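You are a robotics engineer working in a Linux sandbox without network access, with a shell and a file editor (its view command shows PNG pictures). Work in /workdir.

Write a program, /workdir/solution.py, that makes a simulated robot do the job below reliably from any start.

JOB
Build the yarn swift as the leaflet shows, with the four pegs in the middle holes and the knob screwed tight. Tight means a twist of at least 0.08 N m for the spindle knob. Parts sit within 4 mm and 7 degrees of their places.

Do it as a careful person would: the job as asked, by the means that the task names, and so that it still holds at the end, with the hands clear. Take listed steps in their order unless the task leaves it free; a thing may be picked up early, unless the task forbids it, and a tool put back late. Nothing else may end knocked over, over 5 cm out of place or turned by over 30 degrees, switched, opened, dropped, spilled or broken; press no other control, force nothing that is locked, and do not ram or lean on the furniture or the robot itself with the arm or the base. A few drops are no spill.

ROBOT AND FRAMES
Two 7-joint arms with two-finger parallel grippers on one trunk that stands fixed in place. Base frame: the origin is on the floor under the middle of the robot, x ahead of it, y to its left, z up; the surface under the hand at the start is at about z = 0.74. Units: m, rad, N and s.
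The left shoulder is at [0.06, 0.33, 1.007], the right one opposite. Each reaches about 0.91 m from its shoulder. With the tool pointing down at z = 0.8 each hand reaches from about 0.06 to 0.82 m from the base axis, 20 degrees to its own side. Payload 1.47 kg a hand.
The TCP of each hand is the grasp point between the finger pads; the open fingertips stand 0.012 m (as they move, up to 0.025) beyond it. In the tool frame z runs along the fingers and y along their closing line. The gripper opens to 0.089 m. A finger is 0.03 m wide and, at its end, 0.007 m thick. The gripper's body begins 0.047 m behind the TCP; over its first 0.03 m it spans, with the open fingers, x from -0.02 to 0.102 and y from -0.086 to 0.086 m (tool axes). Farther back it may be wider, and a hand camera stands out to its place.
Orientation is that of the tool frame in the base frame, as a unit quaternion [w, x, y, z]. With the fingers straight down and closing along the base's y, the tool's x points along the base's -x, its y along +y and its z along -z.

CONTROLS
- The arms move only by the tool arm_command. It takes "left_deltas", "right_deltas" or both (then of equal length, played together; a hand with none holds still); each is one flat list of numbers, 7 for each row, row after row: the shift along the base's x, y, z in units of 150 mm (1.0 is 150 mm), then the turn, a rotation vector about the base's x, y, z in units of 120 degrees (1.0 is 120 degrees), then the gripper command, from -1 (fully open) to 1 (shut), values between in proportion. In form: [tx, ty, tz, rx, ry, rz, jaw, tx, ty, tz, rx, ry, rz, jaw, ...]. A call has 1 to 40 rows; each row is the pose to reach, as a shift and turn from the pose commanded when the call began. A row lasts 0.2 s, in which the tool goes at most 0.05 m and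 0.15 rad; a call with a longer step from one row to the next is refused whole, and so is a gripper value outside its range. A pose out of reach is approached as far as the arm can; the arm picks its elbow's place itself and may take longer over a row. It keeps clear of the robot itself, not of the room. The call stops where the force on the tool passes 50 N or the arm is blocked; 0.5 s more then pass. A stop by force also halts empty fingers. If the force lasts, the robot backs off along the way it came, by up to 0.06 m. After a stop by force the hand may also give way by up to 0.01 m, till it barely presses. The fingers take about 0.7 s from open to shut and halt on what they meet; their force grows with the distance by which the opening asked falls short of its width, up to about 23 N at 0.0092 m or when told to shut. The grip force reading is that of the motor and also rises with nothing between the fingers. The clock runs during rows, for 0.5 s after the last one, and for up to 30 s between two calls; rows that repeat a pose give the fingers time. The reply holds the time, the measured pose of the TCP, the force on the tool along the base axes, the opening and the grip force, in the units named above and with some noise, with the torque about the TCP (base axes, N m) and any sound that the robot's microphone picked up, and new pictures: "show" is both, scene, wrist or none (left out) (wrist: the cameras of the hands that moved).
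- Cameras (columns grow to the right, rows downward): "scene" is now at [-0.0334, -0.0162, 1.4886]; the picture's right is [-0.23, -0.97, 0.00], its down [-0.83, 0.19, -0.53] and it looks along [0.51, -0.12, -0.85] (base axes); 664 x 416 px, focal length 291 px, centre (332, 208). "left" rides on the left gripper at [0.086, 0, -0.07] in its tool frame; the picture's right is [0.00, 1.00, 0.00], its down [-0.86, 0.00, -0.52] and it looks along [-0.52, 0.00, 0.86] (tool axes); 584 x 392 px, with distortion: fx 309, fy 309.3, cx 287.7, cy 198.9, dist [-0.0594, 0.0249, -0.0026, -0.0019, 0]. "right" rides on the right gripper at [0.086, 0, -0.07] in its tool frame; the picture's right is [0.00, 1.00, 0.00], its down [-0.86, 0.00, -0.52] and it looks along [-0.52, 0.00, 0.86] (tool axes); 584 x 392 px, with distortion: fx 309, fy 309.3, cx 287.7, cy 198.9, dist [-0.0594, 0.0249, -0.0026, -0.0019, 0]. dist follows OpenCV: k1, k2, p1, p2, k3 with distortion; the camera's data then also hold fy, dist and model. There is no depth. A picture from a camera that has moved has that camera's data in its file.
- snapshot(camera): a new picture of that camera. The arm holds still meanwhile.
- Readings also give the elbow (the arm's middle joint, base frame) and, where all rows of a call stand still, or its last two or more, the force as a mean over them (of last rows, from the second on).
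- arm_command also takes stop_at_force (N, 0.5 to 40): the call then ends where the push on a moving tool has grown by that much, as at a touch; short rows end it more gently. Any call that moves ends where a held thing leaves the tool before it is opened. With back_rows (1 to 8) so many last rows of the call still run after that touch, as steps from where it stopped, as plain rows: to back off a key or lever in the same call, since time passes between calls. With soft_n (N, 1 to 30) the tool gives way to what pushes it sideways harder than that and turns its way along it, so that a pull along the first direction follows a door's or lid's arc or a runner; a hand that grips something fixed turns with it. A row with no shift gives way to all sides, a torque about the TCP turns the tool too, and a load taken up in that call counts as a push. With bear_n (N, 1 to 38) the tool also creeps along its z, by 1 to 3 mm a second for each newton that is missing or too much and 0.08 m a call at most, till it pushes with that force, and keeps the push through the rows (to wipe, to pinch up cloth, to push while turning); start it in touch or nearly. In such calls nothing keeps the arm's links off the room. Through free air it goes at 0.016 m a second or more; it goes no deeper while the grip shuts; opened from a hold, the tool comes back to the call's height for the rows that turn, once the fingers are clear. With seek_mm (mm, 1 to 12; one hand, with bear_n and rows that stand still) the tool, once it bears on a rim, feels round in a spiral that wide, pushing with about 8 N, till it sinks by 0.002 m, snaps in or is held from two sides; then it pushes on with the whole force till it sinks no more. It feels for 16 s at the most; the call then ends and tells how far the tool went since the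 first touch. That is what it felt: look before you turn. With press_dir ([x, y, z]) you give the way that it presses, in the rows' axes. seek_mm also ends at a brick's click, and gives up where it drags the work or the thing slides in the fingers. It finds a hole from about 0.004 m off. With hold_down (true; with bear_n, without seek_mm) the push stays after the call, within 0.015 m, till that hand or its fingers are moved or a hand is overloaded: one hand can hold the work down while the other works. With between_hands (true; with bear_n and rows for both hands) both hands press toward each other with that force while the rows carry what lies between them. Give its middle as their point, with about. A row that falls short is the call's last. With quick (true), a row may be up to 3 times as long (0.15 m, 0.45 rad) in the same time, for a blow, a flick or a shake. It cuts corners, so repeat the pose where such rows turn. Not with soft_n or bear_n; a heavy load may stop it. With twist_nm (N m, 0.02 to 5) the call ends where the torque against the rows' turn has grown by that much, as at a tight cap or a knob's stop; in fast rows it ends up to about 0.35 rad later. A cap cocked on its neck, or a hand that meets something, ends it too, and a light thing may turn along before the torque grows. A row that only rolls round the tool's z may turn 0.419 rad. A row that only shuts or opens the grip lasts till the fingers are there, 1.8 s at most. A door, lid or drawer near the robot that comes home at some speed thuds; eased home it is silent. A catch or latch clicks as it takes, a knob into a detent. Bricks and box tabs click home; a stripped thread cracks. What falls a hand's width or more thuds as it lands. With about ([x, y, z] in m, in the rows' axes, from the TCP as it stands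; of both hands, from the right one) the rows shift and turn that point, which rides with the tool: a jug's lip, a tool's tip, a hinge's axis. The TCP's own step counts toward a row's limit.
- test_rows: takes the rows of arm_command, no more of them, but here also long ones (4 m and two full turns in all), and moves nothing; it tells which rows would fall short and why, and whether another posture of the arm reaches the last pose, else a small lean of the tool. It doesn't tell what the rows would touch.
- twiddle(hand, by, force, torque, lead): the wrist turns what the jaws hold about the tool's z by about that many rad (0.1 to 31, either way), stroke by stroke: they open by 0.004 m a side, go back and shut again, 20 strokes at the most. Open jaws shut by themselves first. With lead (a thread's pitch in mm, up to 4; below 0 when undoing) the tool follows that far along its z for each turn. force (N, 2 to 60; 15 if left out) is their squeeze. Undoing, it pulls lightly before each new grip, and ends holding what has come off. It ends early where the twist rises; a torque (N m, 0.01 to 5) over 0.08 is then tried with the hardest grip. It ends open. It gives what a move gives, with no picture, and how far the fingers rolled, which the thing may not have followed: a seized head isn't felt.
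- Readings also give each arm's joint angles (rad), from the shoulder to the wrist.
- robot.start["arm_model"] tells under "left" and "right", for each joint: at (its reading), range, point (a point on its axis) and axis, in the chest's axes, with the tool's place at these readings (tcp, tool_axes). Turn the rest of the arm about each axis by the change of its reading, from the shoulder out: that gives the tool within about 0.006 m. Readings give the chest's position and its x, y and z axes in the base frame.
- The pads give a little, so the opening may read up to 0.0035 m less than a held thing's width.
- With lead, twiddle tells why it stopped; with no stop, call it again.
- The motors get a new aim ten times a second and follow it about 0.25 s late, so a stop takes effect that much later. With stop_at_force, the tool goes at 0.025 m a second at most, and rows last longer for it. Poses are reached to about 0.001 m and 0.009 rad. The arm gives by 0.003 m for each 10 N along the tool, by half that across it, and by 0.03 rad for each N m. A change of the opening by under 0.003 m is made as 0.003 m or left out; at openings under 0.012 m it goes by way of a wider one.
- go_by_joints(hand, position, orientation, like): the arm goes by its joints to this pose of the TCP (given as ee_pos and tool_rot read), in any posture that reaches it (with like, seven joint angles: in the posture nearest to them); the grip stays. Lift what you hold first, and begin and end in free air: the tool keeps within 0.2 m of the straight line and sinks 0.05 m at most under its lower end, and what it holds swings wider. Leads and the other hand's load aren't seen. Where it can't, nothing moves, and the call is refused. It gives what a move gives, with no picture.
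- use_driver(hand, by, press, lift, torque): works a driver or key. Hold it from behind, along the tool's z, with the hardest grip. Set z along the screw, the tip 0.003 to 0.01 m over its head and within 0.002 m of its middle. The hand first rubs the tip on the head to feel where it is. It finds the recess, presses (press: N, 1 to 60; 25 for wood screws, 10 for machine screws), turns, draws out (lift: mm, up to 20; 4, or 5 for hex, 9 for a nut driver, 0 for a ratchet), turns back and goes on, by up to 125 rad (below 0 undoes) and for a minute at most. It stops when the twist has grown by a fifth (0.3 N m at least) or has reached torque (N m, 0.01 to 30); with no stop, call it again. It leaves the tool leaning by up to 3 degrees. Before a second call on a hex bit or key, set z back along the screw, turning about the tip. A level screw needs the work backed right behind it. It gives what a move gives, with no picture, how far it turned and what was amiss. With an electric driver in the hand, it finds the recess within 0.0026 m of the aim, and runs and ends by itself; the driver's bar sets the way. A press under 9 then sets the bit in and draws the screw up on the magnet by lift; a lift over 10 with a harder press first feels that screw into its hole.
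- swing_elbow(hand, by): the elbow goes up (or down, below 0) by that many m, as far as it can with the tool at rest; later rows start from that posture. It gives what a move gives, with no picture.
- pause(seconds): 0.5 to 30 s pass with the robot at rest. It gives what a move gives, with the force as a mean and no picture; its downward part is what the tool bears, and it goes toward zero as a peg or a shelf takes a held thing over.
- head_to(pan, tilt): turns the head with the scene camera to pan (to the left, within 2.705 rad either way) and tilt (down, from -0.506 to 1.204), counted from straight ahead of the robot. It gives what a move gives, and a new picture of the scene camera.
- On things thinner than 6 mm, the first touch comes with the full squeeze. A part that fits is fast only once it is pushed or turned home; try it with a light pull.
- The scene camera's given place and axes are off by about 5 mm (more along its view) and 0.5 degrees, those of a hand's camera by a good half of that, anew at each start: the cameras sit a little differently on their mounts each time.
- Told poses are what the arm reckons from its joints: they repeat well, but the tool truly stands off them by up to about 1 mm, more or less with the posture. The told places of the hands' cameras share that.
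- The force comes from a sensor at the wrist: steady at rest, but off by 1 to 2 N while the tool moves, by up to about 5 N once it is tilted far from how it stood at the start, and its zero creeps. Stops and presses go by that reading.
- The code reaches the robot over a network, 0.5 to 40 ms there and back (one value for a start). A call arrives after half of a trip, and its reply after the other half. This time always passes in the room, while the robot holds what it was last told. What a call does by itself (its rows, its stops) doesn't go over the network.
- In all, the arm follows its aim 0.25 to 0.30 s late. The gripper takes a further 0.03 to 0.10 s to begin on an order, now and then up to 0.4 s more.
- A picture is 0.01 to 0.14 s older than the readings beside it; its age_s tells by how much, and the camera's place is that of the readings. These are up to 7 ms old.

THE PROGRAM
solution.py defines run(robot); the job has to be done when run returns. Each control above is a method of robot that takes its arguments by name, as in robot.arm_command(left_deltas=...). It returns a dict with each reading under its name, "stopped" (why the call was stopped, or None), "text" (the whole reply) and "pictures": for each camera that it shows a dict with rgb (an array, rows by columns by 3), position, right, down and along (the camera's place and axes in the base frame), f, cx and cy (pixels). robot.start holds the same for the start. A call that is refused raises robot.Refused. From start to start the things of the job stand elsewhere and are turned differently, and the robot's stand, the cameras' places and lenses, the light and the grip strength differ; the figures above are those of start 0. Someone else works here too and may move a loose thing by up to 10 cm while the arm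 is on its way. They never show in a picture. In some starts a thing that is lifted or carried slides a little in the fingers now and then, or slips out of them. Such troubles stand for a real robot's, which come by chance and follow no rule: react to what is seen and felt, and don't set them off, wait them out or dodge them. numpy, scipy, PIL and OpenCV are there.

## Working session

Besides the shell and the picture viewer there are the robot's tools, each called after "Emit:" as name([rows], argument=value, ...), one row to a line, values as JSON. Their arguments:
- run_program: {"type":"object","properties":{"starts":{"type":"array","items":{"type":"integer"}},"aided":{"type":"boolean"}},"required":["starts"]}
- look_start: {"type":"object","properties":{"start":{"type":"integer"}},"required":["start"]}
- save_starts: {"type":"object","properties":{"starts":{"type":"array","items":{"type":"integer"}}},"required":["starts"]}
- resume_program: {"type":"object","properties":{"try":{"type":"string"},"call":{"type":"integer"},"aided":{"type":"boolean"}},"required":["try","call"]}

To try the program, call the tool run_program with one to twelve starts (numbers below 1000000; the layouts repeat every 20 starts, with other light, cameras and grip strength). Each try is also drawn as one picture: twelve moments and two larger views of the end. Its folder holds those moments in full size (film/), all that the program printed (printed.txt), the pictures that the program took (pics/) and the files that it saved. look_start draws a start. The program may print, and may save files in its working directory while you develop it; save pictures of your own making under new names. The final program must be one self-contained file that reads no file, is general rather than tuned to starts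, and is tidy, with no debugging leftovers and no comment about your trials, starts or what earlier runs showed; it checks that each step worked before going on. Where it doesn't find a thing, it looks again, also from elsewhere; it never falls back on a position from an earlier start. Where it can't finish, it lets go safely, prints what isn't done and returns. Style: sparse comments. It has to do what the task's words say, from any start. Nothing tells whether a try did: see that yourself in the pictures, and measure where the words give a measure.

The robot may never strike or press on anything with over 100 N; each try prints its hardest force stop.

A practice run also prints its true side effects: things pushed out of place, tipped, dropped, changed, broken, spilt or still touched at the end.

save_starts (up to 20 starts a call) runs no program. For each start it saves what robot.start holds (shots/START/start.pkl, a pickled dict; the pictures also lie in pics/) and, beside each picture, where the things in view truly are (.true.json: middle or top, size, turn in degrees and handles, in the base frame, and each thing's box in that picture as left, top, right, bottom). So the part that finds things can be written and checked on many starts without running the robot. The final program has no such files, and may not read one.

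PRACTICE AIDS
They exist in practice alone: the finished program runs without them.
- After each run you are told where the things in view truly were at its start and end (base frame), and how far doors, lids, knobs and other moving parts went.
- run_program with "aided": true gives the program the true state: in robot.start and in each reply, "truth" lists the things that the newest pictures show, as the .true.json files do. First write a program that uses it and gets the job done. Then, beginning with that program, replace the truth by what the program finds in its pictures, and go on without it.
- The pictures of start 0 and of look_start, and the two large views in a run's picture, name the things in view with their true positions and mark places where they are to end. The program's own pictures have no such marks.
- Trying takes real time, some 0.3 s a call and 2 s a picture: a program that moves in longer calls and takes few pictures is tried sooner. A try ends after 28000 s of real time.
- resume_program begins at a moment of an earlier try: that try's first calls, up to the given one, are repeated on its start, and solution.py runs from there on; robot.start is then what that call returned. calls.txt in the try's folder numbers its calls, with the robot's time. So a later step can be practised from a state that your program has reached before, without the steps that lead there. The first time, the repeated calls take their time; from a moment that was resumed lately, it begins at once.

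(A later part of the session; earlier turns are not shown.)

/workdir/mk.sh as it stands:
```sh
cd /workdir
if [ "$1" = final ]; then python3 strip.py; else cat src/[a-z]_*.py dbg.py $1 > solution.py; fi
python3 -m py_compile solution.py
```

```bash
cd /workdir && sed -n 300,600p src/i_job.py; cat strip.py
```

```text
        """Passes a bar that has fallen over from one hand to the other, which so gets it the right way up."""
        if not self.choose([bar]):
            return
        holder = self.pick(bar, self.planner.goals(bar)).hand
        empty, meeting = self.hands[holder is self.hands[0]], downward(*self.scene.room.meeting(), np.pi)
        self.travel(holder, meeting)
        self.scene.spot_load(holder.look(), holder)
        roll = holder.sign * np.arccos(bar.lying[2, 2]) / 2
        empty.grip(GRIPS[bar.name][0] + JAW_PLAY)
        try:
            holder.move(meeting @ pose([0, 0, 0], turn([-roll, 0, 0])))
            self.check_hold(holder)
            grasps = [bar.T @ inverse(hold) for _, hold in holds(part(bar.name, np.eye(4)))]
            grasp = next(T for T in grasps if T[0, 0] > 0 and abs(T[0, 3] - meeting[0, 3]) > 0.07)
            if empty.move(grasp @ pose(-UP * 0.06)) or empty.move(grasp, step=0.004, stop_at_force=4):
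                raise Trouble(f'the fingers met something at the {bar.name}')
            empty.look()
            self.seize(empty, bar, inverse(grasp) @ bar.T)
            holder.held, holder, empty = None, empty, holder
        finally:
            empty.grip(0.06)
            empty.move(empty.T @ pose(-UP * 0.08), empty.rest)
            holder.move(meeting)
        self.check_hold(holder)
        self.let_go()

    def line_up(self, hand, goal, support, height):
        """Brings the held part to a height over its seat, seeing both at once; gives the tool's pose at the seat."""
        scene = self.scene
        for _ in range(5):
            view = hand.look()
            self.check_hold(hand)
            if not scene.spot_load(view, hand):
                raise Trouble(f"the {hand.held.name} can't be made out between the fingers")
            if not scene.spot(view, support):
                self.travel(hand, at_height(hand.T, max(hand.T[2, 3], TABLE + 0.2)))
                if not scene.spot(hand.look(), support):
                    scene.lose(support)
                    raise Trouble(f'the {support.name} is not where it was')
            target = goal() @ inverse(hand.hold)
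            miss = hand.held.T[:3, 3] - goal()[:3, 3] - UP * height
            log('miss', miss * 1000, np.degrees(turn_vector(hand.held.T[:3, :3] @ goal()[:3, :3].T)))
            if np.hypot(*miss[:2]) > 0.008:
                if not self.planner.is_free(hand.held, goal(), scene.company(support)):
                    raise Trouble(f'there is no room for the {hand.held.name}')
                self.travel(hand, shifted(target, UP * (height + 0.03)))
                continue
            hand.move(at_height(target, hand.T[2, 3]), shifted(target, UP * height), step=0.006)
            if np.abs(miss).max() < 0.0015 and np.abs(hand.held.T - shifted(goal(), UP * height)).max() < 0.02:
                break
        return target

    def lower(self, hand, goal, support, height):
        """Lowers the held part from a height onto its seat, or the knob onto the thread."""
        name = hand.held.name
        self.travel(hand, shifted(goal() @ inverse(hand.hold), UP * (height + 0.025)))
        # the camera tells least well how far ahead a peg's tip is, so a peg that misses is nudged that way
        for nudge in (0, 0, 0.003, -0.003) if name == 'peg' else (0, 0, 0):
            target = self.line_up(hand, goal, support, height)
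            target = shifted(target, flat(0, 0, 0, yaw_of(target))[:3, 0] * nudge)
            for k in range(2 if name == 'peg' else 3):
                if k:
                    hand.circle(at_height(target, hand.T[2, 3]))
                hand.move(at_height(target, hand.T[2, 3]), shifted(target, -UP * (0.001 if name == 'peg' else 0.003)),
                          step=0.0015, rest=0, stop_at_force=3)
                self.check_hold(hand)
                left = hand.T[2, 3] - target[2, 3]
                log('lowered', left * 1000)
                if left < 0.002 + THREAD * (name == 'knob'):
                    return
            height = height if name == 'peg' else left + 0.004
            hand.move(shifted(hand.T, UP * (height - left)), step=0.003)
        raise Trouble(f"the {name} doesn't go home")

    def confirm(self, hand, body, goal):
        """Looks whether a part that was let go sits where it belongs, and counts it as built."""
        scene = self.scene
        for turned in (0.0, 1.2):
            view = self.look_at(body.T[:3, 3], [hand], yaw_of(hand.T) + turned, 0.21 if body.name == 'peg' else 0.18)
            before = goal()
            if scene.spot_swift(view):
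                body.T = goal() @ inverse(before) @ body.T
                if scene.seated(view, body, goal()):
                    if body.name not in BARS:
                        body.T = at_height(goal(), body.T[2, 3]) if body.name == 'knob' else goal()
                    scene.built.append(body)
                    scene.glance(view)
                    return
        scene.lose(body)
        raise Trouble(f"the {body.name} doesn't sit right")

    # ------------------------------------------------------------ the steps

    def lay_foot(self):
        foot = self.scene.parts['spindle foot']
        if self.free_bar():
            return
        for body, goal in self.planner.preparations():
            self.move_over(body, [goal])
        if self.see(foot):
            self.scene.built.append(foot)

    def mount(self, name):
        """Threads a part onto the spindle."""
        scene, body = self.scene, self.scene.parts[name]
        if not self.choose([body]):
            return
        if not body.upright:
            return self.move_over(body, self.planner.goals(body))
        plan = self.pick(body, [scene.seat(name)])
        hand, spin = plan.hand, inverse(scene.seat(name)) @ plan.place
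        height = SPINDLE + 0.004 - SEATS[name][0] - {'cross foot': FOOT[2] / 2, 'upper arm': ARM[2] / 2}.get(name, 0)
        self.lower(hand, lambda: scene.seat(name) @ spin, scene.built[0], height)
        if name == 'knob':
            self.stroke(hand)
        self.release(hand)
        self.confirm(hand, body, lambda: scene.seat(name) @ spin)

    def stroke(self, hand):
        """Turns the knob as far as the wrist goes, with a push that holds the feet; tells whether it got stiff."""
        return hand.roll(max(hand.wrist(hand.T) + STROKE, 0.3), bear_n=PRESS, twist_nm=0.07)

    def tighten(self, hand, zero):
        """Turns on in small steps and gives the highest twist that the knob bore."""
        best = 0.0
        for k in range(10):
            hand.roll(0.05, 0.025, bear_n=PRESS + 3 * (k > 5), hold_down=True)
            best = max(best, hand.twist() - zero)
            log('twist', best, hand.T[:3, 3] * 1000)
            if best > 1.55 * TIGHT or k > 2 and best < 0.5 * TIGHT:
                break
        return best

    def screw(self):
        scene, knob = self.scene, self.scene.parts['knob']
        hold = holds(knob)[0][1]

        def grasp(hand, wrist):
            place = at_height(scene.seat('knob'), knob.T[2, 3])
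            return flat(*place[:3, 3], hand.bearing(place) + np.pi + wrist) @ inverse(hold)

        def effort(hand):
            poses = [grasp(hand, wrist) for wrist in np.linspace(-STROKE, STROKE, 9)]
            return self.planner.rate(hand, poses, knob).max() + apart(hand.T, knob.T)

        hand = min(self.hands, key=effort)
        hand.grip(GRIPS['knob'][0] + JAW_PLAY)
        self.travel(hand, shifted(grasp(hand, STROKE), UP * 0.04))
        for _ in range(22):
            view = hand.look()
            if not scene.spot_swift(view):
                scene.lose(knob)
                raise Trouble('the swift is not where it was')
            if not scene.track(view, [knob], (0.0004, 0.0004, 0.001, 0.001, 0.001, 0), least=0.5):
                scene.built.remove(knob)
                scene.lose(knob)
                raise Trouble('the knob is not on the spindle')
            target = grasp(hand, STROKE)
            log('knob', (knob.T[:3, 3] - scene.seat('knob')[:3, 3]) * 1000, np.degrees(yaw_of(scene.built[0].T)), apart(target, hand.T) * 1000)
            if apart(target, hand.T) > 0.006:
                self.travel(hand, shifted(target, UP * 0.04))
                continue
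            if hand.move(at_height(target, hand.T[2, 3]), target, step=0.004, stop_at_force=4):
                raise Trouble('the fingers met something at the knob')
            zero = hand.twist()
            hand.grip(0)
            twist = self.tighten(hand, zero) if self.stroke(hand) else 0.0
            knob.T = at_height(knob.T, max(knob.T[2, 3] - PITCH * STROKE / np.pi, scene.seat('knob')[2, 3]))
            hand.jaw = -0.05
            hand.move(shifted(hand.T, UP * 0.006), rest=2)
            if twist > 1.2 * TIGHT:
                self.release(hand)
                scene.built.remove(knob)
                self.confirm(hand, knob, lambda: scene.seat('knob'))
                if knob.T[2, 3] > scene.seat('knob')[2, 3] + 0.003:
                    raise Trouble('the knob is stiff before it is home')
                self.tight = True
                return
            hand.move(shifted(grasp(hand, STROKE), UP * 0.002))
        raise Trouble("the knob doesn't get tight")

    def plant(self):
        """Sets one more peg into a middle hole."""
        scene = self.scene
        vacant = scene.vacant()
        pegs = [peg for peg in scene.pegs if peg not in [*scene.built, *scene.lost]]
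        pegs.sort(key=lambda peg: (peg in scene.racked, peg.T[0, 3]))
        if not (peg := self.choose(pegs)):
            return
        plan = self.pick(peg, scene.seats(peg))
        hand, hole = plan.hand, vacant[plan.goal]
        spin = inverse(scene.holes()[hole]) @ plan.place
        self.lower(hand, lambda: scene.holes()[hole] @ spin, scene.built[0], TENON + 0.017)
        self.release(hand)
        self.confirm(hand, peg, lambda: scene.holes()[hole] @ spin)

    def inspect(self):
        """Looks the whole swift over from two sides; whatever is amiss becomes a step to do again."""
        scene = self.scene
        centre = scene.built[0].T
        doubtful = [body for body in scene.built if body.name in ('peg', 'knob')]
        square = yaw_of(nearest_turn(centre, flat(0, 0, 0, np.pi), np.pi / 2))
        for k, turned in enumerate((0.3, -1.2, 1.2)):
            view = self.look_at(centre[:3, 3], yaw=square + turned, height=0.24)
            if not scene.spot_swift(view):
                scene.lose(scene.built[0])
                raise Trouble('the swift is not where it was')
            for body in list(doubtful):
                seat = body.T
                if scene.seated(view, body, seat):
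                    doubtful.remove(body)
                body.T = seat
            if k and not doubtful:
                break
        for body in doubtful:
            scene.built.remove(body)
            scene.lose(body)
            self.tight &= body.name != 'knob'
        yaws = {name: yaw_of(scene.parts[name].T) for name in BARS}
        miss = np.mean([wrap(yaws[arm] - yaws[foot], np.pi) for arm, foot in zip(ARMS, FEET)])
        log('inspect', len(doubtful), np.degrees(miss))
        if abs(miss) > 0.05:
            centre = scene.built[0].T
            self.steer([body for body in scene.built if body.name in (*ARMS, 'peg')],
                       [centre @ flat(0, 0, 0, -miss * t) @ inverse(centre) for t in np.arange(1, 13) / 12])
        else:
            self.checked = not doubtful

    def steps(self):
        """What is left to do, in order, as (words, action)."""
        scene = self.scene
        if not scene.room:
            yield 'look over the table', self.survey
        for hand in self.hands:
            if not hand.mount.sure:
                yield f'check the {hand.side} camera', lambda: self.calibrate(hand)
        for body in scene.lost:
            if body.name == 'peg' and body in self.sought and scene.is_loose(body) and scene.racked:
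                continue
            yield f'find the {body.name}', lambda: self.find(body)
        for body in scene.parts.values():
            if body not in scene.seen:
                yield f'look at the {body.name}', lambda: self.see(body)
        if not self.mapped:
            yield 'map the free space', self.map_room
        for name in BARS:
            if not scene.parts[name].upright:
                yield f'turn the {name} over', lambda: self.turn_over(scene.parts[name])
        if not scene.built:
            yield 'lay the spindle foot', self.lay_foot
        for name in list(SEATS)[1:]:
            if scene.parts[name] not in scene.built:
                yield f'put the {name} on', lambda: self.mount(name)
        if not self.tight:
            yield 'screw the knob tight', self.screw
        for peg in scene.pegs:
            if peg not in scene.built:
                yield 'set a peg', self.plant
        if not self.checked:
            yield 'check the swift', self.inspect

    def let_go(self):
        """Puts down whatever is held, to be looked at anew, and takes the fingers clear."""
        for hand in self.hands:
            if body := hand.held:
                if (clearing := self.planner.unloading(hand)) is not None:
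                    with suppress(Trouble):
                        self.set_down(hand, clearing)
                if hand.held and lean_of(hand.T) < 0.35:
                    hand.move(at_height(hand.T, TABLE + 0.02), step=0.003, rest=0, stop_at_force=3)
                self.scene.lose(body)
            if hand.T[2, 3] < TABLE + 0.15 or hand.jaw == 1:
                self.release(hand)

    def attempt(self, words, action):
        log('step', words)
        try:
            action()
        except Exception as trouble:
            log('trouble', trouble)
            print(f'{words}: {trouble}')
            return False
        return True

    def build(self):
        tries = Counter()
        while (step := next(self.steps(), None)) and max(tries.values(), default=0) < 8:
            tries[step[0], len(self.scene.built)] += 1
            if not self.attempt(*step):
                self.attempt('let go', self.let_go)
        for hand in self.hands:
            self.attempt(f'take the {hand.side} hand away', lambda: self.park(hand))
        left = dict.fromkeys(words for words, _ in self.steps())
        print('Not done: ' + '; '.join(left) if left else 'The yarn swift is built.')


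def run(robot):
    Job(robot).build()
import re, glob
s = ''.join(open(f).read() for f in sorted(glob.glob('/workdir/src/[a-z]_*.py')))
s = s.replace("def log(*words):\n    pass\n\n\n", "")
s = re.sub(r"(?m)^ +log\(.*\n", "", s)
assert not re.search(r"(?<![.\w])log\b", s), re.findall(r".*(?<![.\w])log\b.*", s)
open('/workdir/solution.py', 'w').write(s)
```

```bash
cd /workdir && sh mk.sh final && python3 unused.py; awk 'length>120{print FILENAME": "FNR": "length}' solution.py; wc -l solution.py; grep -n "open(\|print(\|truth\|pickle" solution.py; python3 -m pyflakes solution.py 2>&1 | head; grep -n "#" solution.py | grep -v "# -----"; cp solution.py final_040.py
```

```text
unused def run
2086 solution.py
2069:            print(f'{words}: {trouble}')
2082:        print('Not done: ' + '; '.join(left) if left else 'The yarn swift is built.')
python3.13: No module named pyflakes
229:# length of a round part, and how it lies on its side: the height of its axis at the bottom end, and its slope
449:# colour, length, width (0 for a disc) and the height at which the outline is sought
668:        # the held part, its pose in the tool frame, and its pose before the camera when it was last known to sit fast
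671:        # poses that the arm fell short of, and grasps that were tried
894:# height of the underside above the table, and turn from the spindle foot
897:# how far a fit may shift and turn things
1068:                # the edge of a close neighbour may have drawn the fit aside
1169:            # a peg held from above hangs straight, and its dark top shows too little to tell a swing from a slide
1188:# width between the fingers, and how high on the part the fingertips are set
1191:# for a part on its side: cost, place along it, and tilt of the tool
1309:            # a bar on its edge has to turn its top to the other hand
1376:        # a loose part is in the way only of the bars that are laid before it
1851:        # the camera tells least well how far ahead a peg's tip is, so a peg that misses is nudged that way
```

Emit:
run_program(starts=[148,149,150,151,152,153,154,155,156,157,158,159])

```text
start 148: the program ran to its end; ended at 622 s after 361 calls; force stops 0; side effects: none; picture: runs/041_start148/film.png
truly, at the start (base frame, m): spindle foot middle [0.658, -0.136, 0.772], turned 130.0 degrees; cross foot middle [0.542, -0.291, 0.749], turned 2.0 degrees; spacer ring middle [0.459, -0.389, 0.75], turned -4.0 degrees; swift arm middle [0.609, 0.042, 0.748], turned -174.0 degrees; swift arm middle [0.58, 0.148, 0.748], turned 3.0 degrees; yarn peg middle [0.588, -0.409, 0.792], turned -61.0 degrees; yarn peg middle [0.615, -0.458, 0.792], turned -61.0 degrees; yarn peg middle [0.637, -0.382, 0.792], turned -61.0 degrees; yarn peg middle [0.664, -0.431, 0.792], turned -61.0 degrees; spindle knob middle [0.521, -0.441, 0.751], turned -139.0 degrees; pen blank middle [0.573, -0.527, 0.762], turned -90.0 degrees; pen blank middle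 [0.573, -0.583, 0.762], turned -90.0 degrees; peg holder middle [0.626, -0.42, 0.751], turned -61.0 degrees; pen rest middle [0.604, -0.555, 0.75], turned -90.0 degrees; end knob middle [0.504, -0.695, 0.747], turned -90.0 degrees; end knob middle [0.504, -0.755, 0.747], turned -90.0 degrees
truly, at the end (base frame, m): spindle foot middle [0.553, -0.098, 0.772], turned -132.0 degrees; cross foot middle [0.553, -0.098, 0.749], turned -42.0 degrees; spacer ring middle [0.553, -0.098, 0.768], turned 40.0 degrees; swift arm middle [0.553, -0.098, 0.786], turned -132.0 degrees; swift arm middle [0.553, -0.098, 0.786], turned -42.0 degrees; yarn peg middle [0.479, -0.179, 0.824], turned -27.0 degrees; yarn peg middle [0.635, -0.172, 0.824], turned -27.0 degrees; yarn peg middle [0.471, -0.024, 0.824], turned -12.0 degrees; yarn peg middle [0.627, -0.017, 0.824], turned -12.0 degrees; spindle knob middle [0.553, -0.098, 0.806], turned 31.0 degrees; pen blank middle [0.573, -0.527, 0.762], turned -90.0 degrees; pen blank middle [0.573, -0.583, 0.762], turned -90.0 degrees; pen rest middle [0.604, -0.555, 0.75], turned -90.0 degrees; peg holder middle [0.626, -0.42, 0.751], turned -62.0 degrees
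The yarn swift is built.

start 149: the program ran to its end; ended at 666 s after 389 calls; force stops 0; side effects: none; picture: runs/041_start149/film.png
truly, at the start (base frame, m): spindle foot middle [0.335, 0.051, 0.772], turned 2.0 degrees; cross foot middle [0.355, -0.236, 0.749], turned 32.0 degrees; spacer ring middle [0.519, -0.353, 0.75], turned -159.0 degrees; swift arm middle [0.373, 0.145, 0.748], turned 5.0 degrees; swift arm middle [0.397, 0.226, 0.748], turned 6.0 degrees; yarn peg middle [0.495, -0.216, 0.792], turned -90.0 degrees; yarn peg middle [0.496, -0.272, 0.792], turned -90.0 degrees; yarn peg middle [0.551, -0.215, 0.792], turned -90.0 degrees; yarn peg middle [0.552, -0.271, 0.792], turned -90.0 degrees; pen blank middle [0.373, -0.427, 0.762], turned -90.0 degrees; pen blank middle [0.373, -0.483, 0.762], turned -90.0 degrees; pen rest middle [0.404, -0.455, 0.75], turned -90.0 degrees; peg holder middle [0.523, -0.244, 0.751], turned -90.0 degrees; leaflet middle [0.691, -0.001, 0.873], turned -88.0 degrees; pen block middle [0.434, -0.625, 0.759], turned -90.0 degrees
truly, at the end (base frame, m): spindle foot middle [0.345, -0.001, 0.772], turned -50.0 degrees; cross foot middle [0.345, -0.001, 0.749], turned 41.0 degrees; spacer ring middle [0.345, -0.001, 0.768], turned -60.0 degrees; swift arm middle [0.345, -0.001, 0.786], turned -51.0 degrees; swift arm middle [0.345, -0.001, 0.786], turned 39.0 degrees; yarn peg middle [0.26, -0.071, 0.824], turned -35.0 degrees; yarn peg middle [0.415, -0.086, 0.824], turned -50.0 degrees; yarn peg middle [0.275, 0.084, 0.824], turned -22.0 degrees; yarn peg middle [0.431, 0.068, 0.824], turned -50.0 degrees; spindle knob middle [0.345, -0.001, 0.806], turned 125.0 degrees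; pen blank middle [0.373, -0.483, 0.762], turned -90.0 degrees; pen blank middle [0.373, -0.427, 0.762], turned -90.0 degrees; pen rest middle [0.404, -0.455, 0.75], turned -90.0 degrees; end knob middle [0.304, -0.595, 0.747], turned -90.0 degrees; end knob middle [0.304, -0.655, 0.747], turned -90.0 degrees; pen block middle [0.434, -0.625, 0.759], turned -90.0 degrees
put the knob on: the fingers didn't shut on the knob
The yarn swift is built.

start 150: the program ran to its end; ended at 682 s after 387 calls; force stops 0; side effects: none; picture: runs/041_start150/film.png
truly, at the start (base frame, m): 
truly, at the end (base frame, m): spindle foot middle [0.486, -0.019, 0.772], turned 6.0 degrees; cross foot middle [0.486, -0.019, 0.749], turned 96.0 degrees; spacer ring middle [0.486, -0.019, 0.768], turned -74.0 degrees; swift arm middle [0.486, -0.019, 0.786], turned -175.0 degrees; swift arm middle [0.485, -0.019, 0.786], turned -85.0 degrees; yarn peg middle [0.595, -0.009, 0.824], turned -55.0 degrees; yarn peg middle [0.495, -0.128, 0.824], turned -40.0 degrees; yarn peg middle [0.476, 0.091, 0.824], turned -40.0 degrees; yarn peg middle [0.376, -0.029, 0.824], turned -25.0 degrees; spindle knob middle [0.486, -0.019, 0.806], turned -152.0 degrees; end knob middle [0.404, -0.545, 0.747], turned -90.0 degrees; end knob middle [0.404, -0.605, 0.747], turned -90.0 degrees; pen blank middle [0.473, -0.433, 0.762], turned -90.0 degrees; pen blank middle [0.473, -0.377, 0.762], turned -90.0 degrees; pen rest middle [0.504, -0.405, 0.75], turned -90.0 degrees; pen block middle [0.534, -0.575, 0.759], turned -90.0 degrees
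The yarn swift is built.

start 151: the program ran to its end; ended at 712 s after 403 calls; force stops 0; side effects: none; picture: runs/041_start151/film.png
truly, at the start (base frame, m): 
truly, at the end (base frame, m): spindle foot middle [0.48, -0.015, 0.772], turned 11.0 degrees; cross foot middle [0.48, -0.015, 0.749], turned -77.0 degrees; spacer ring middle [0.48, -0.015, 0.768], turned -50.0 degrees; swift arm middle [0.48, -0.015, 0.786], turned 13.0 degrees; swift arm middle [0.481, -0.015, 0.786], turned -77.0 degrees; yarn peg middle [0.504, -0.123, 0.824], turned -91.0 degrees; yarn peg middle [0.373, -0.04, 0.824], turned -92.0 degrees; yarn peg middle [0.588, 0.01, 0.824], turned -92.0 degrees; yarn peg middle [0.456, 0.092, 0.824], turned -93.0 degrees; spindle knob middle [0.48, -0.015, 0.806], turned 143.0 degrees; end knob middle [0.404, -0.545, 0.747], turned -90.0 degrees; end knob middle [0.404, -0.605, 0.747], turned -90.0 degrees; pen blank middle [0.473, -0.433, 0.762], turned -90.0 degrees; pen blank middle [0.473, -0.377, 0.762], turned -90.0 degrees; pen rest middle [0.504, -0.405, 0.75], turned -90.0 degrees; pen block middle [0.534, -0.575, 0.759], turned -90.0 degrees
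lay the spindle foot: the ring slipped out of the fingers
The yarn swift is built.

start 152: the program ran to its end; ended at 631 s after 363 calls; force stops 0; side effects: none; picture: runs/041_start152/film.png
truly, at the start (base frame, m): 
truly, at the end (base frame, m): spindle foot middle [0.51, -0.026, 0.772], turned -44.0 degrees; cross foot middle [0.51, -0.026, 0.749], turned 47.0 degrees; spacer ring middle [0.51, -0.026, 0.768], turned -120.0 degrees; swift arm middle [0.51, -0.026, 0.786], turned -45.0 degrees; swift arm middle [0.51, -0.026, 0.786], turned -135.0 degrees; yarn peg middle [0.432, -0.103, 0.824], turned -75.0 degrees; yarn peg middle [0.433, 0.052, 0.824], turned -46.0 degrees; yarn peg middle [0.589, 0.051, 0.824], turned -76.0 degrees; yarn peg middle [0.587, -0.105, 0.824], turned -60.0 degrees; spindle knob middle [0.51, -0.026, 0.806], turned -45.0 degrees; pen blank middle [0.523, -0.477, 0.762], turned -90.0 degrees; pen blank middle [0.523, -0.533, 0.762], turned -90.0 degrees; pen rest middle [0.554, -0.505, 0.75], turned -90.0 degrees; pen block middle [0.584, -0.675, 0.759], turned -90.0 degrees
The yarn swift is built.

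start 153: the program ran to its end; ended at 673 s after 394 calls; force stops 0; side effects: none; picture: runs/041_start153/film.png
truly, at the start (base frame, m): 
truly, at the end (base frame, m): spindle foot middle [0.397, 0.053, 0.772], turned -65.0 degrees; cross foot middle [0.397, 0.053, 0.749], turned 26.0 degrees; spacer ring middle [0.397, 0.053, 0.768], turned 153.0 degrees; swift arm middle [0.398, 0.053, 0.786], turned -63.0 degrees; swift arm middle [0.398, 0.053, 0.786], turned 27.0 degrees; yarn peg middle [0.299, 0.004, 0.824], turned -93.0 degrees; yarn peg middle [0.448, -0.045, 0.824], turned -63.0 degrees; yarn peg middle [0.348, 0.151, 0.824], turned -33.0 degrees; yarn peg middle [0.496, 0.102, 0.824], turned -63.0 degrees; spindle knob middle [0.397, 0.053, 0.806], turned 175.0 degrees; end knob middle [0.304, -0.495, 0.747], turned -90.0 degrees; end knob middle [0.304, -0.555, 0.747], turned -90.0 degrees; pen blank middle [0.373, -0.383, 0.762], turned -90.0 degrees; pen block middle [0.434, -0.525, 0.759], turned -90.0 degrees; pen blank middle [0.373, -0.327, 0.762], turned -90.0 degrees; pen rest middle [0.404, -0.355, 0.75], turned -90.0 degrees
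The yarn swift is built.

start 154: the program ran to its end; ended at 603 s after 346 calls; force stops 0; side effects: none; picture: runs/041_start154/film.png
truly, at the start (base frame, m): 
truly, at the end (base frame, m): spindle foot middle [0.458, -0.035, 0.772], turned -92.0 degrees; cross foot middle [0.457, -0.035, 0.749], turned -2.0 degrees; spacer ring middle [0.458, -0.035, 0.768], turned 170.0 degrees; swift arm middle [0.457, -0.035, 0.786], turned -90.0 degrees; swift arm middle [0.457, -0.035, 0.786], turned -179.0 degrees; yarn peg middle [0.457, -0.145, 0.824], turned -80.0 degrees; yarn peg middle [0.567, -0.034, 0.824], turned -44.0 degrees; yarn peg middle [0.458, 0.075, 0.824], turned -45.0 degrees; yarn peg middle [0.347, -0.037, 0.824], turned -29.0 degrees; spindle knob middle [0.458, -0.035, 0.806], turned 101.0 degrees; pen blank middle [0.423, -0.483, 0.762], turned -90.0 degrees; end knob middle [0.354, -0.595, 0.747], turned -90.0 degrees; pen blank middle [0.423, -0.427, 0.762], turned -90.0 degrees; pen rest middle [0.454, -0.455, 0.75], turned -90.0 degrees; end knob middle [0.354, -0.655, 0.747], turned -90.0 degrees; pen block middle [0.484, -0.625, 0.759], turned -90.0 degrees
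The yarn swift is built.

start 155: the program ran to its end; ended at 735 s after 418 calls; force stops 0; side effects: none; picture: runs/041_start155/film.png
truly, at the start (base frame, m): 
truly, at the end (base frame, m): spindle foot middle [0.525, -0.032, 0.772], turned -8.0 degrees; cross foot middle [0.525, -0.032, 0.749], turned 82.0 degrees; spacer ring middle [0.525, -0.032, 0.768], turned 170.0 degrees; swift arm middle [0.525, -0.032, 0.786], turned -9.0 degrees; swift arm middle [0.525, -0.032, 0.786], turned 81.0 degrees; yarn peg middle [0.507, -0.141, 0.824], turned -67.0 degrees; yarn peg middle [0.543, 0.077, 0.824], turned -32.0 degrees; yarn peg middle [0.416, -0.015, 0.824], turned -138.0 degrees; yarn peg middle [0.633, -0.049, 0.824], turned -69.0 degrees; spindle knob middle [0.525, -0.032, 0.806], turned 159.0 degrees; pen blank middle [0.523, -0.433, 0.762], turned -90.0 degrees; pen blank middle [0.523, -0.377, 0.762], turned -90.0 degrees; pen rest middle [0.554, -0.405, 0.75], turned -90.0 degrees; pen block middle [0.584, -0.575, 0.759], turned -90.0 degrees
put the lower arm on: the lower arm slipped out of the fingers
set a peg: the peg slipped out of the fingers
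The yarn swift is built.

start 156: the program ran to its end; ended at 616 s after 369 calls; force stops 0; side effects: none; picture: runs/041_start156/film.png
truly, at the start (base frame, m): 
truly, at the end (base frame, m): spindle foot middle [0.401, 0.072, 0.772], turned -35.0 degrees; cross foot middle [0.401, 0.072, 0.749], turned 57.0 degrees; spacer ring middle [0.401, 0.072, 0.768], turned -128.0 degrees; swift arm middle [0.401, 0.073, 0.786], turned -35.0 degrees; swift arm middle [0.401, 0.073, 0.786], turned 55.0 degrees; yarn peg middle [0.465, 0.162, 0.824], turned -66.0 degrees; yarn peg middle [0.491, 0.009, 0.824], turned -51.0 degrees; yarn peg middle [0.311, 0.136, 0.824], turned -47.0 degrees; yarn peg middle [0.337, -0.017, 0.824], turned -36.0 degrees; spindle knob middle [0.401, 0.072, 0.806], turned 43.0 degrees; end knob middle [0.354, -0.545, 0.747], turned -90.0 degrees; pen blank middle [0.423, -0.433, 0.762], turned -90.0 degrees; end knob middle [0.354, -0.605, 0.747], turned -90.0 degrees; pen blank middle [0.423, -0.377, 0.762], turned -90.0 degrees; pen rest middle [0.454, -0.405, 0.75], turned -90.0 degrees; pen block middle [0.484, -0.575, 0.759], turned -90.0 degrees
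The yarn swift is built.

start 157: the program ran to its end; ended at 653 s after 379 calls; force stops 0; side effects: none; picture: runs/041_start157/film.png
truly, at the start (base frame, m): 
truly, at the end (base frame, m): spindle foot middle [0.545, -0.064, 0.772], turned 32.0 degrees; cross foot middle [0.545, -0.064, 0.749], turned -56.0 degrees; spacer ring middle [0.544, -0.064, 0.768], turned 71.0 degrees; swift arm middle [0.544, -0.064, 0.786], turned 34.0 degrees; swift arm middle [0.544, -0.064, 0.786], turned -56.0 degrees; yarn peg middle [0.453, -0.125, 0.824], turned -71.0 degrees; yarn peg middle [0.606, -0.155, 0.824], turned -70.0 degrees; yarn peg middle [0.636, -0.003, 0.824], turned -116.0 degrees; yarn peg middle [0.483, 0.028, 0.824], turned 63.0 degrees; spindle knob middle [0.545, -0.064, 0.806], turned -168.0 degrees; pen blank middle [0.573, -0.527, 0.762], turned -90.0 degrees; pen blank middle [0.573, -0.583, 0.762], turned -90.0 degrees; pen rest middle [0.604, -0.555, 0.75], turned -90.0 degrees
put the upper arm on: the fingers met something at the upper arm
The yarn swift is built.

start 158: the program ran to its end; ended at 711 s after 412 calls; force stops 0; side effects: none; picture: runs/041_start158/film.png
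truly, at the start (base frame, m): spindle foot middle [0.609, -0.076, 0.772], turned -19.0 degrees; cross foot middle [0.641, -0.189, 0.749], turned 0.0 degrees; spacer ring middle [0.469, -0.255, 0.75], turned 89.0 degrees; swift arm middle [0.581, 0.119, 0.748], turned -8.0 degrees; swift arm middle [0.592, 0.257, 0.748], turned -13.0 degrees; yarn peg middle [0.659, -0.257, 0.792], turned -101.0 degrees; yarn peg middle [0.648, -0.312, 0.792], turned -101.0 degrees; yarn peg middle [0.714, -0.269, 0.792], turned -101.0 degrees; yarn peg middle [0.702, -0.324, 0.792], turned -101.0 degrees; spindle knob middle [0.48, -0.374, 0.751], turned 96.0 degrees; pen blank middle [0.573, -0.427, 0.762], turned -90.0 degrees; peg holder middle [0.681, -0.29, 0.751], turned -101.0 degrees; pen rest middle [0.604, -0.455, 0.75], turned -90.0 degrees; pen blank middle [0.573, -0.483, 0.762], turned -90.0 degrees
truly, at the end (base frame, m): spindle foot middle [0.539, -0.017, 0.772], turned -50.0 degrees; cross foot middle [0.539, -0.017, 0.749], turned 41.0 degrees; spacer ring middle [0.539, -0.017, 0.768], turned 98.0 degrees; swift arm middle [0.539, -0.018, 0.786], turned -49.0 degrees; swift arm middle [0.539, -0.018, 0.786], turned -140.0 degrees; yarn peg middle [0.467, 0.065, 0.824], turned -63.0 degrees; yarn peg middle [0.612, -0.1, 0.824], turned -63.0 degrees; yarn peg middle [0.623, 0.054, 0.824], turned -35.0 degrees; yarn peg middle [0.455, -0.088, 0.824], turned -59.0 degrees; spindle knob middle [0.539, -0.017, 0.806], turned 67.0 degrees; pen blank middle [0.573, -0.483, 0.762], turned -90.0 degrees; pen blank middle [0.573, -0.427, 0.762], turned -90.0 degrees; pen rest middle [0.604, -0.455, 0.75], turned -90.0 degrees
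set a peg: the peg slipped out of the fingers
The yarn swift is built.

start 159: the program ran to its end; ended at 726 s after 418 calls; force stops 0; side effects: none; picture: runs/041_start159/film.png
truly, at the start (base frame, m): 
truly, at the end (base frame, m): spindle foot middle [0.551, -0.05, 0.772], turned 59.0 degrees; cross foot middle [0.551, -0.05, 0.749], turned -30.0 degrees; spacer ring middle [0.551, -0.05, 0.768], turned -9.0 degrees; swift arm middle [0.552, -0.05, 0.786], turned 58.0 degrees; swift arm middle [0.551, -0.05, 0.786], turned -33.0 degrees; yarn peg middle [0.643, -0.11, 0.824], turned -79.0 degrees; yarn peg middle [0.459, 0.01, 0.824], turned -23.0 degrees; yarn peg middle [0.609, 0.044, 0.824], turned -62.0 degrees; yarn peg middle [0.493, -0.143, 0.824], turned -40.0 degrees; spindle knob middle [0.551, -0.05, 0.806], turned -123.0 degrees; pen blank middle [0.573, -0.477, 0.762], turned -90.0 degrees; pen blank middle [0.573, -0.533, 0.762], turned -90.0 degrees; pen rest middle [0.604, -0.505, 0.75], turned -90.0 degrees
put the cross foot on: the fingers met something at the cross foot
put the ring on: the ring slipped out of the fingers
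put the lower arm on: the lower arm slipped out of the fingers
The yarn swift is built.
```

```bash
cd /workdir && ls runs/041_start157 && head -c 1500 runs/041_start157/calls.txt; echo; cat runs/041_start157/printed.txt; cat runs/041_start159/printed.txt; cat runs/041_start149/printed.txt
```

```text
calls.txt
film
film.png
pics
printed.txt
solution.py
1 2.6 s arm_command
2 6.0 s go_by_joints
3 6.9 s arm_command
4 9.9 s go_by_joints
5 11.0 s head_to
6 20.5 s arm_command
7 20.5 s snapshot
8 23.7 s arm_command
9 23.7 s snapshot
10 27.2 s arm_command
11 27.2 s snapshot
12 31.2 s arm_command
13 34.7 s arm_command
14 34.7 s snapshot
15 37.9 s arm_command
16 37.9 s snapshot
17 41.3 s arm_command
18 41.3 s snapshot
19 45.2 s arm_command
20 45.2 s snapshot
21 48.8 s arm_command
22 49.8 s head_to
23 56.9 s arm_command
24 60.8 s arm_command
25 60.8 s snapshot
26 62.5 s arm_command
27 62.5 s snapshot
28 63.5 s arm_command
29 66.0 s arm_command
30 66.0 s snapshot
31 67.4 s arm_command
32 69.3 s arm_command
33 69.3 s snapshot
34 70.9 s arm_command
35 70.9 s snapshot
36 72.2 s arm_command
37 75.1 s arm_command
38 76.2 s arm_command
39 78.0 s arm_command
40 80.5 s arm_command
41 80.5 s snapshot
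42 81.6 s arm_command
43 81.6 s snapshot
44 85.3 s arm_command
45 86.2 s arm_command
46 89.4 s arm_command
47 89.4 s snapshot
48 91.0 s arm_command
49 91.0 s snapshot
50 92.0 s arm_command
51 94.5 s arm_command
52 94.5 s snapshot
53 95.9 s arm_command
54 97.8 s arm_command
55 97.8 s snapshot
56 101.0 s arm_command
57 101.0 s snapshot
58 103.0 s arm_command
59 103.0 s snapshot
60 104.2 s arm_command
61 107.4 s arm_command
62 115.1 s arm_command
63 122.0 s arm_command
64 123.1 s arm_command
65 124.8 s arm_command
66 127.6 s arm_command
67 127.6 s snapshot
68 131.5 s arm_command
69 132.6 s arm_command
70 134.7 s arm_command
71 134.7 s snapshot
72 136.
put the upper arm on: the fingers met something at the upper arm
The yarn swift is built.
put the cross foot on: the fingers met something at the cross foot
put the ring on: the ring slipped out of the fingers
put the lower arm on: the lower arm slipped out of the fingers
The yarn swift is built.
put the knob on: the fingers didn't shut on the knob
The yarn swift is built.
```

View /workdir/runs/041_start159/film.png

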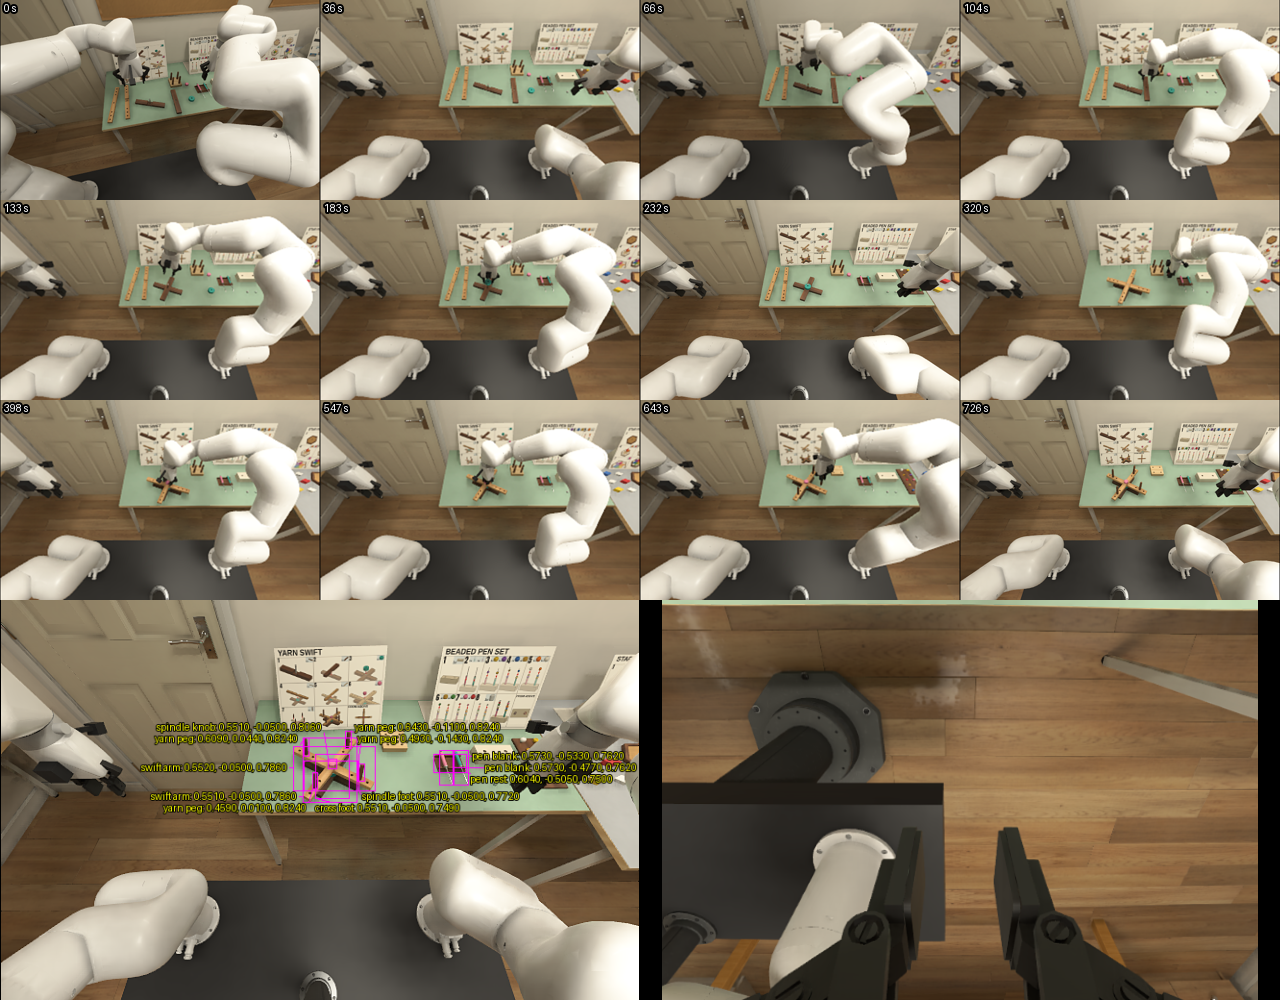

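```bash
cd /workdir && ls runs/041_start159/pics | grep png | tr '\n' ' ' | head -c 1800; echo; echo; sed -n 22,62p runs/041_start159/calls.txt | tr '\n' ';'; echo; cat mont.py
```

```text
000_left.png 000_right.png 000_scene.png 007_scene.png 010_left.png 012_left.png 015_left.png 019_right.png 022_right.png 024_right.png 027_right.png 029_scene.png 032_right.png 037_right.png 039_right.png 046_right.png 048_right.png 052_scene.png 055_right.png 058_right.png 061_right.png 065_right.png 067_right.png 069_right.png 079_right.png 082_right.png 084_right.png 088_right.png 091_right.png 097_right.png 099_right.png 102_scene.png 105_right.png 107_right.png 111_right.png 114_right.png 116_right.png 118_right.png 126_right.png 129_right.png 131_right.png 134_right.png 138_right.png 143_right.png 146_right.png 148_scene.png 151_right.png 153_right.png 156_right.png 160_right.png 162_right.png 164_right.png 171_right.png 176_left.png 178_left.png 181_left.png 184_left.png 186_left.png 188_left.png 198_left.png 202_right.png 204_right.png 208_right.png 211_right.png 213_right.png 215_right.png 223_right.png 227_right.png 238_right.png 250_right.png 260_right.png 271_right.png 282_right.png 293_right.png 304_right.png 315_right.png 325_right.png 352_right.png 355_right.png 357_right.png 361_right.png 364_right.png 366_right.png 368_right.png 374_right.png 377_right.png 379_right.png 383_right.png 386_right.png 388_right.png 390_right.png 396_right.png 399_right.png 401_right.png 404_right.png 407_right.png 410_right.png 412_right.png 418_right.png 421_right.png 423_right.png 426_right.png 429_right.png 431_right.png 433_right.png 440_right.png 442_right.png 444_right.png 449_left.png 451_left.png 454_left.png 461_left.png 463_left.png 

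22 56.3 s head_to;23 66.1 s arm_command;24 66.1 s snapshot;25 69.8 s arm_command;26 71.2 s arm_command;27 73.9 s arm_command;28 73.9 s snapshot;29 75.5 s arm_command;30 75.6 s snapshot;31 76.7 s arm_command;32 79.3 s arm_command;33 81.0 s arm_command;34 83.6 s arm_command;35 83.6 s snapshot;36 87.9 s arm_command;37 88.0 s snapshot;38 93.2 s arm_command;39 97.0 s go_by_joints;40 98.0 s head_to;41 99.4 s arm_command;42 102.5 s arm_command;43 102.6 s snapshot;44 104.2 s arm_command;45 104.2 s snapshot;46 105.4 s arm_command;47 107.9 s arm_command;48 108.0 s snapshot;49 109.3 s arm_command;50 111.3 s arm_command;51 111.3 s snapshot;52 114.1 s arm_command;53 114.1 s snapshot;54 116.2 s arm_command;55 116.2 s snapshot;56 117.3 s arm_command;57 125.9 s arm_command;58 127.2 s arm_command;59 128.3 s arm_command;60 130.0 s arm_command;61 132.8 s arm_command;62 132.8 s snapshot;
import sys,cv2,numpy as np
def mont(files,out,cols=2,scale=1.0,crop=None):
    ims=[]
    for f in files:
        im=cv2.imread(f)
        if crop: im=im[crop[1]:crop[3],crop[0]:crop[2]]
        im=cv2.resize(im,None,fx=scale,fy=scale,interpolation=cv2.INTER_CUBIC if scale>1 else cv2.INTER_AREA)
        cv2.putText(im,f[-28:],(3,12),0,0.4,(0,255,255),1)
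        ims.append(im)
    h=max(i.shape[0] for i in ims);w=max(i.shape[1] for i in ims)
    rows=(len(ims)+cols-1)//cols
    M=np.zeros((rows*h,cols*w,3),np.uint8)
    for k,i in enumerate(ims): M[k//cols*h:k//cols*h+i.shape[0],k%cols*w:k%cols*w+i.shape[1]]=i
    cv2.imwrite(out,M)
if __name__=='__main__':
    mont(sys.argv[4:],sys.argv[1],int(sys.argv[2]),float(sys.argv[3]))
```

```bash
cd /workdir && P=runs/041_start159/pics && python3 mont.py v/m159.png 2 1.0 $P/037_right.png $P/039_right.png $P/046_right.png $P/048_right.png; ls runs/041_start157/pics | grep png | tr '\n' ' ' | head -c 1300; echo; ls runs/041_start149/pics | grep png | tr '\n' ' ' | head -c 1500
```

```text
000_left.png 000_right.png 000_scene.png 006_scene.png 009_left.png 011_left.png 014_left.png 018_right.png 020_right.png 023_right.png 025_right.png 028_scene.png 032_right.png 035_right.png 038_right.png 042_right.png 044_right.png 052_right.png 054_right.png 059_right.png 061_right.png 065_right.png 069_right.png 071_right.png 074_right.png 084_right.png 089_right.png 091_right.png 095_right.png 098_right.png 100_right.png 103_right.png 110_right.png 115_right.png 117_right.png 121_right.png 124_right.png 126_right.png 128_right.png 138_right.png 143_left.png 145_left.png 151_left.png 153_scene.png 155_left.png 157_left.png 159_left.png 162_scene.png 165_left.png 167_left.png 170_left.png 174_left.png 176_left.png 178_left.png 185_left.png 189_right.png 191_right.png 195_right.png 198_right.png 200_right.png 202_right.png 210_right.png 214_right.png 226_right.png 237_right.png 248_right.png 259_right.png 269_right.png 280_right.png 291_right.png 302_right.png 313_right.png 331_right.png 335_right.png 337_right.png 340_right.png 343_right.png 345_right.png 347_right.png 353_right.png 357_right.png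 360_right.png 363_right.png 365_right.png 367_right.png 373_right.png 378_right.png 380_right.png 383_right.png 386_right.png 389_right.png 391_right.png 398_right.png 401_right.png 4
000_left.png 000_right.png 000_scene.png 007_scene.png 010_left.png 012_left.png 015_left.png 019_right.png 021_right.png 024_right.png 026_right.png 029_right.png 033_scene.png 037_left.png 040_left.png 043_left.png 047_left.png 049_left.png 057_left.png 059_left.png 065_right.png 067_right.png 071_right.png 074_right.png 077_right.png 079_right.png 088_right.png 093_right.png 095_right.png 098_right.png 102_right.png 104_right.png 106_right.png 114_right.png 119_left.png 121_left.png 124_left.png 127_left.png 130_left.png 132_left.png 139_left.png 141_left.png 146_right.png 148_right.png 151_right.png 154_right.png 157_right.png 159_right.png 166_right.png 171_right.png 173_right.png 177_right.png 182_right.png 184_right.png 187_scene.png 190_right.png 192_right.png 195_right.png 199_right.png 201_right.png 203_right.png 211_right.png 215_right.png 226_right.png 237_right.png 248_right.png 259_right.png 270_right.png 281_right.png 291_right.png 302_right.png 313_right.png 340_right.png 343_right.png 345_right.png 348_right.png 352_right.png 354_right.png 356_right.png 362_right.png 365_right.png 367_right.png 370_right.png 374_right.png 376_right.png 378_right.png 384_right.png 387_right.png 389_right.png 392_right.png 396_right.png 398_right.png 400_right.png 408_right.png 412_right.png 414_right.png 417_right.png 420_right.png 422_right.png 424_right.png 430_right.png 432_right.png 434_right.png 
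```

View /workdir/v/m159.png

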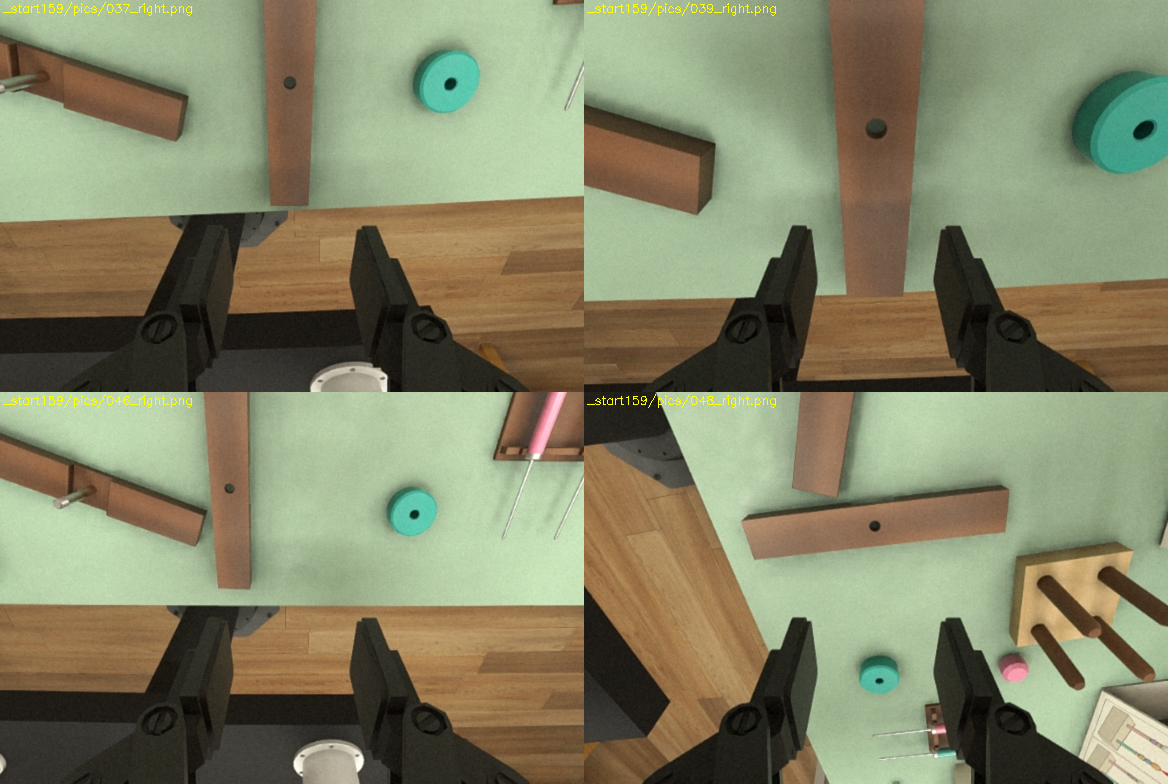

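```bash
cd /workdir && P=runs/041_start157/pics && Q=runs/041_start149/pics && python3 mont.py v/m157.png 3 0.75 $P/143_left.png $P/145_left.png $P/151_left.png $Q/173_right.png $Q/177_right.png $Q/182_right.png $P/155_left.png $Q/184_right.png $Q/190_right.png
```

```text
(no output)
```

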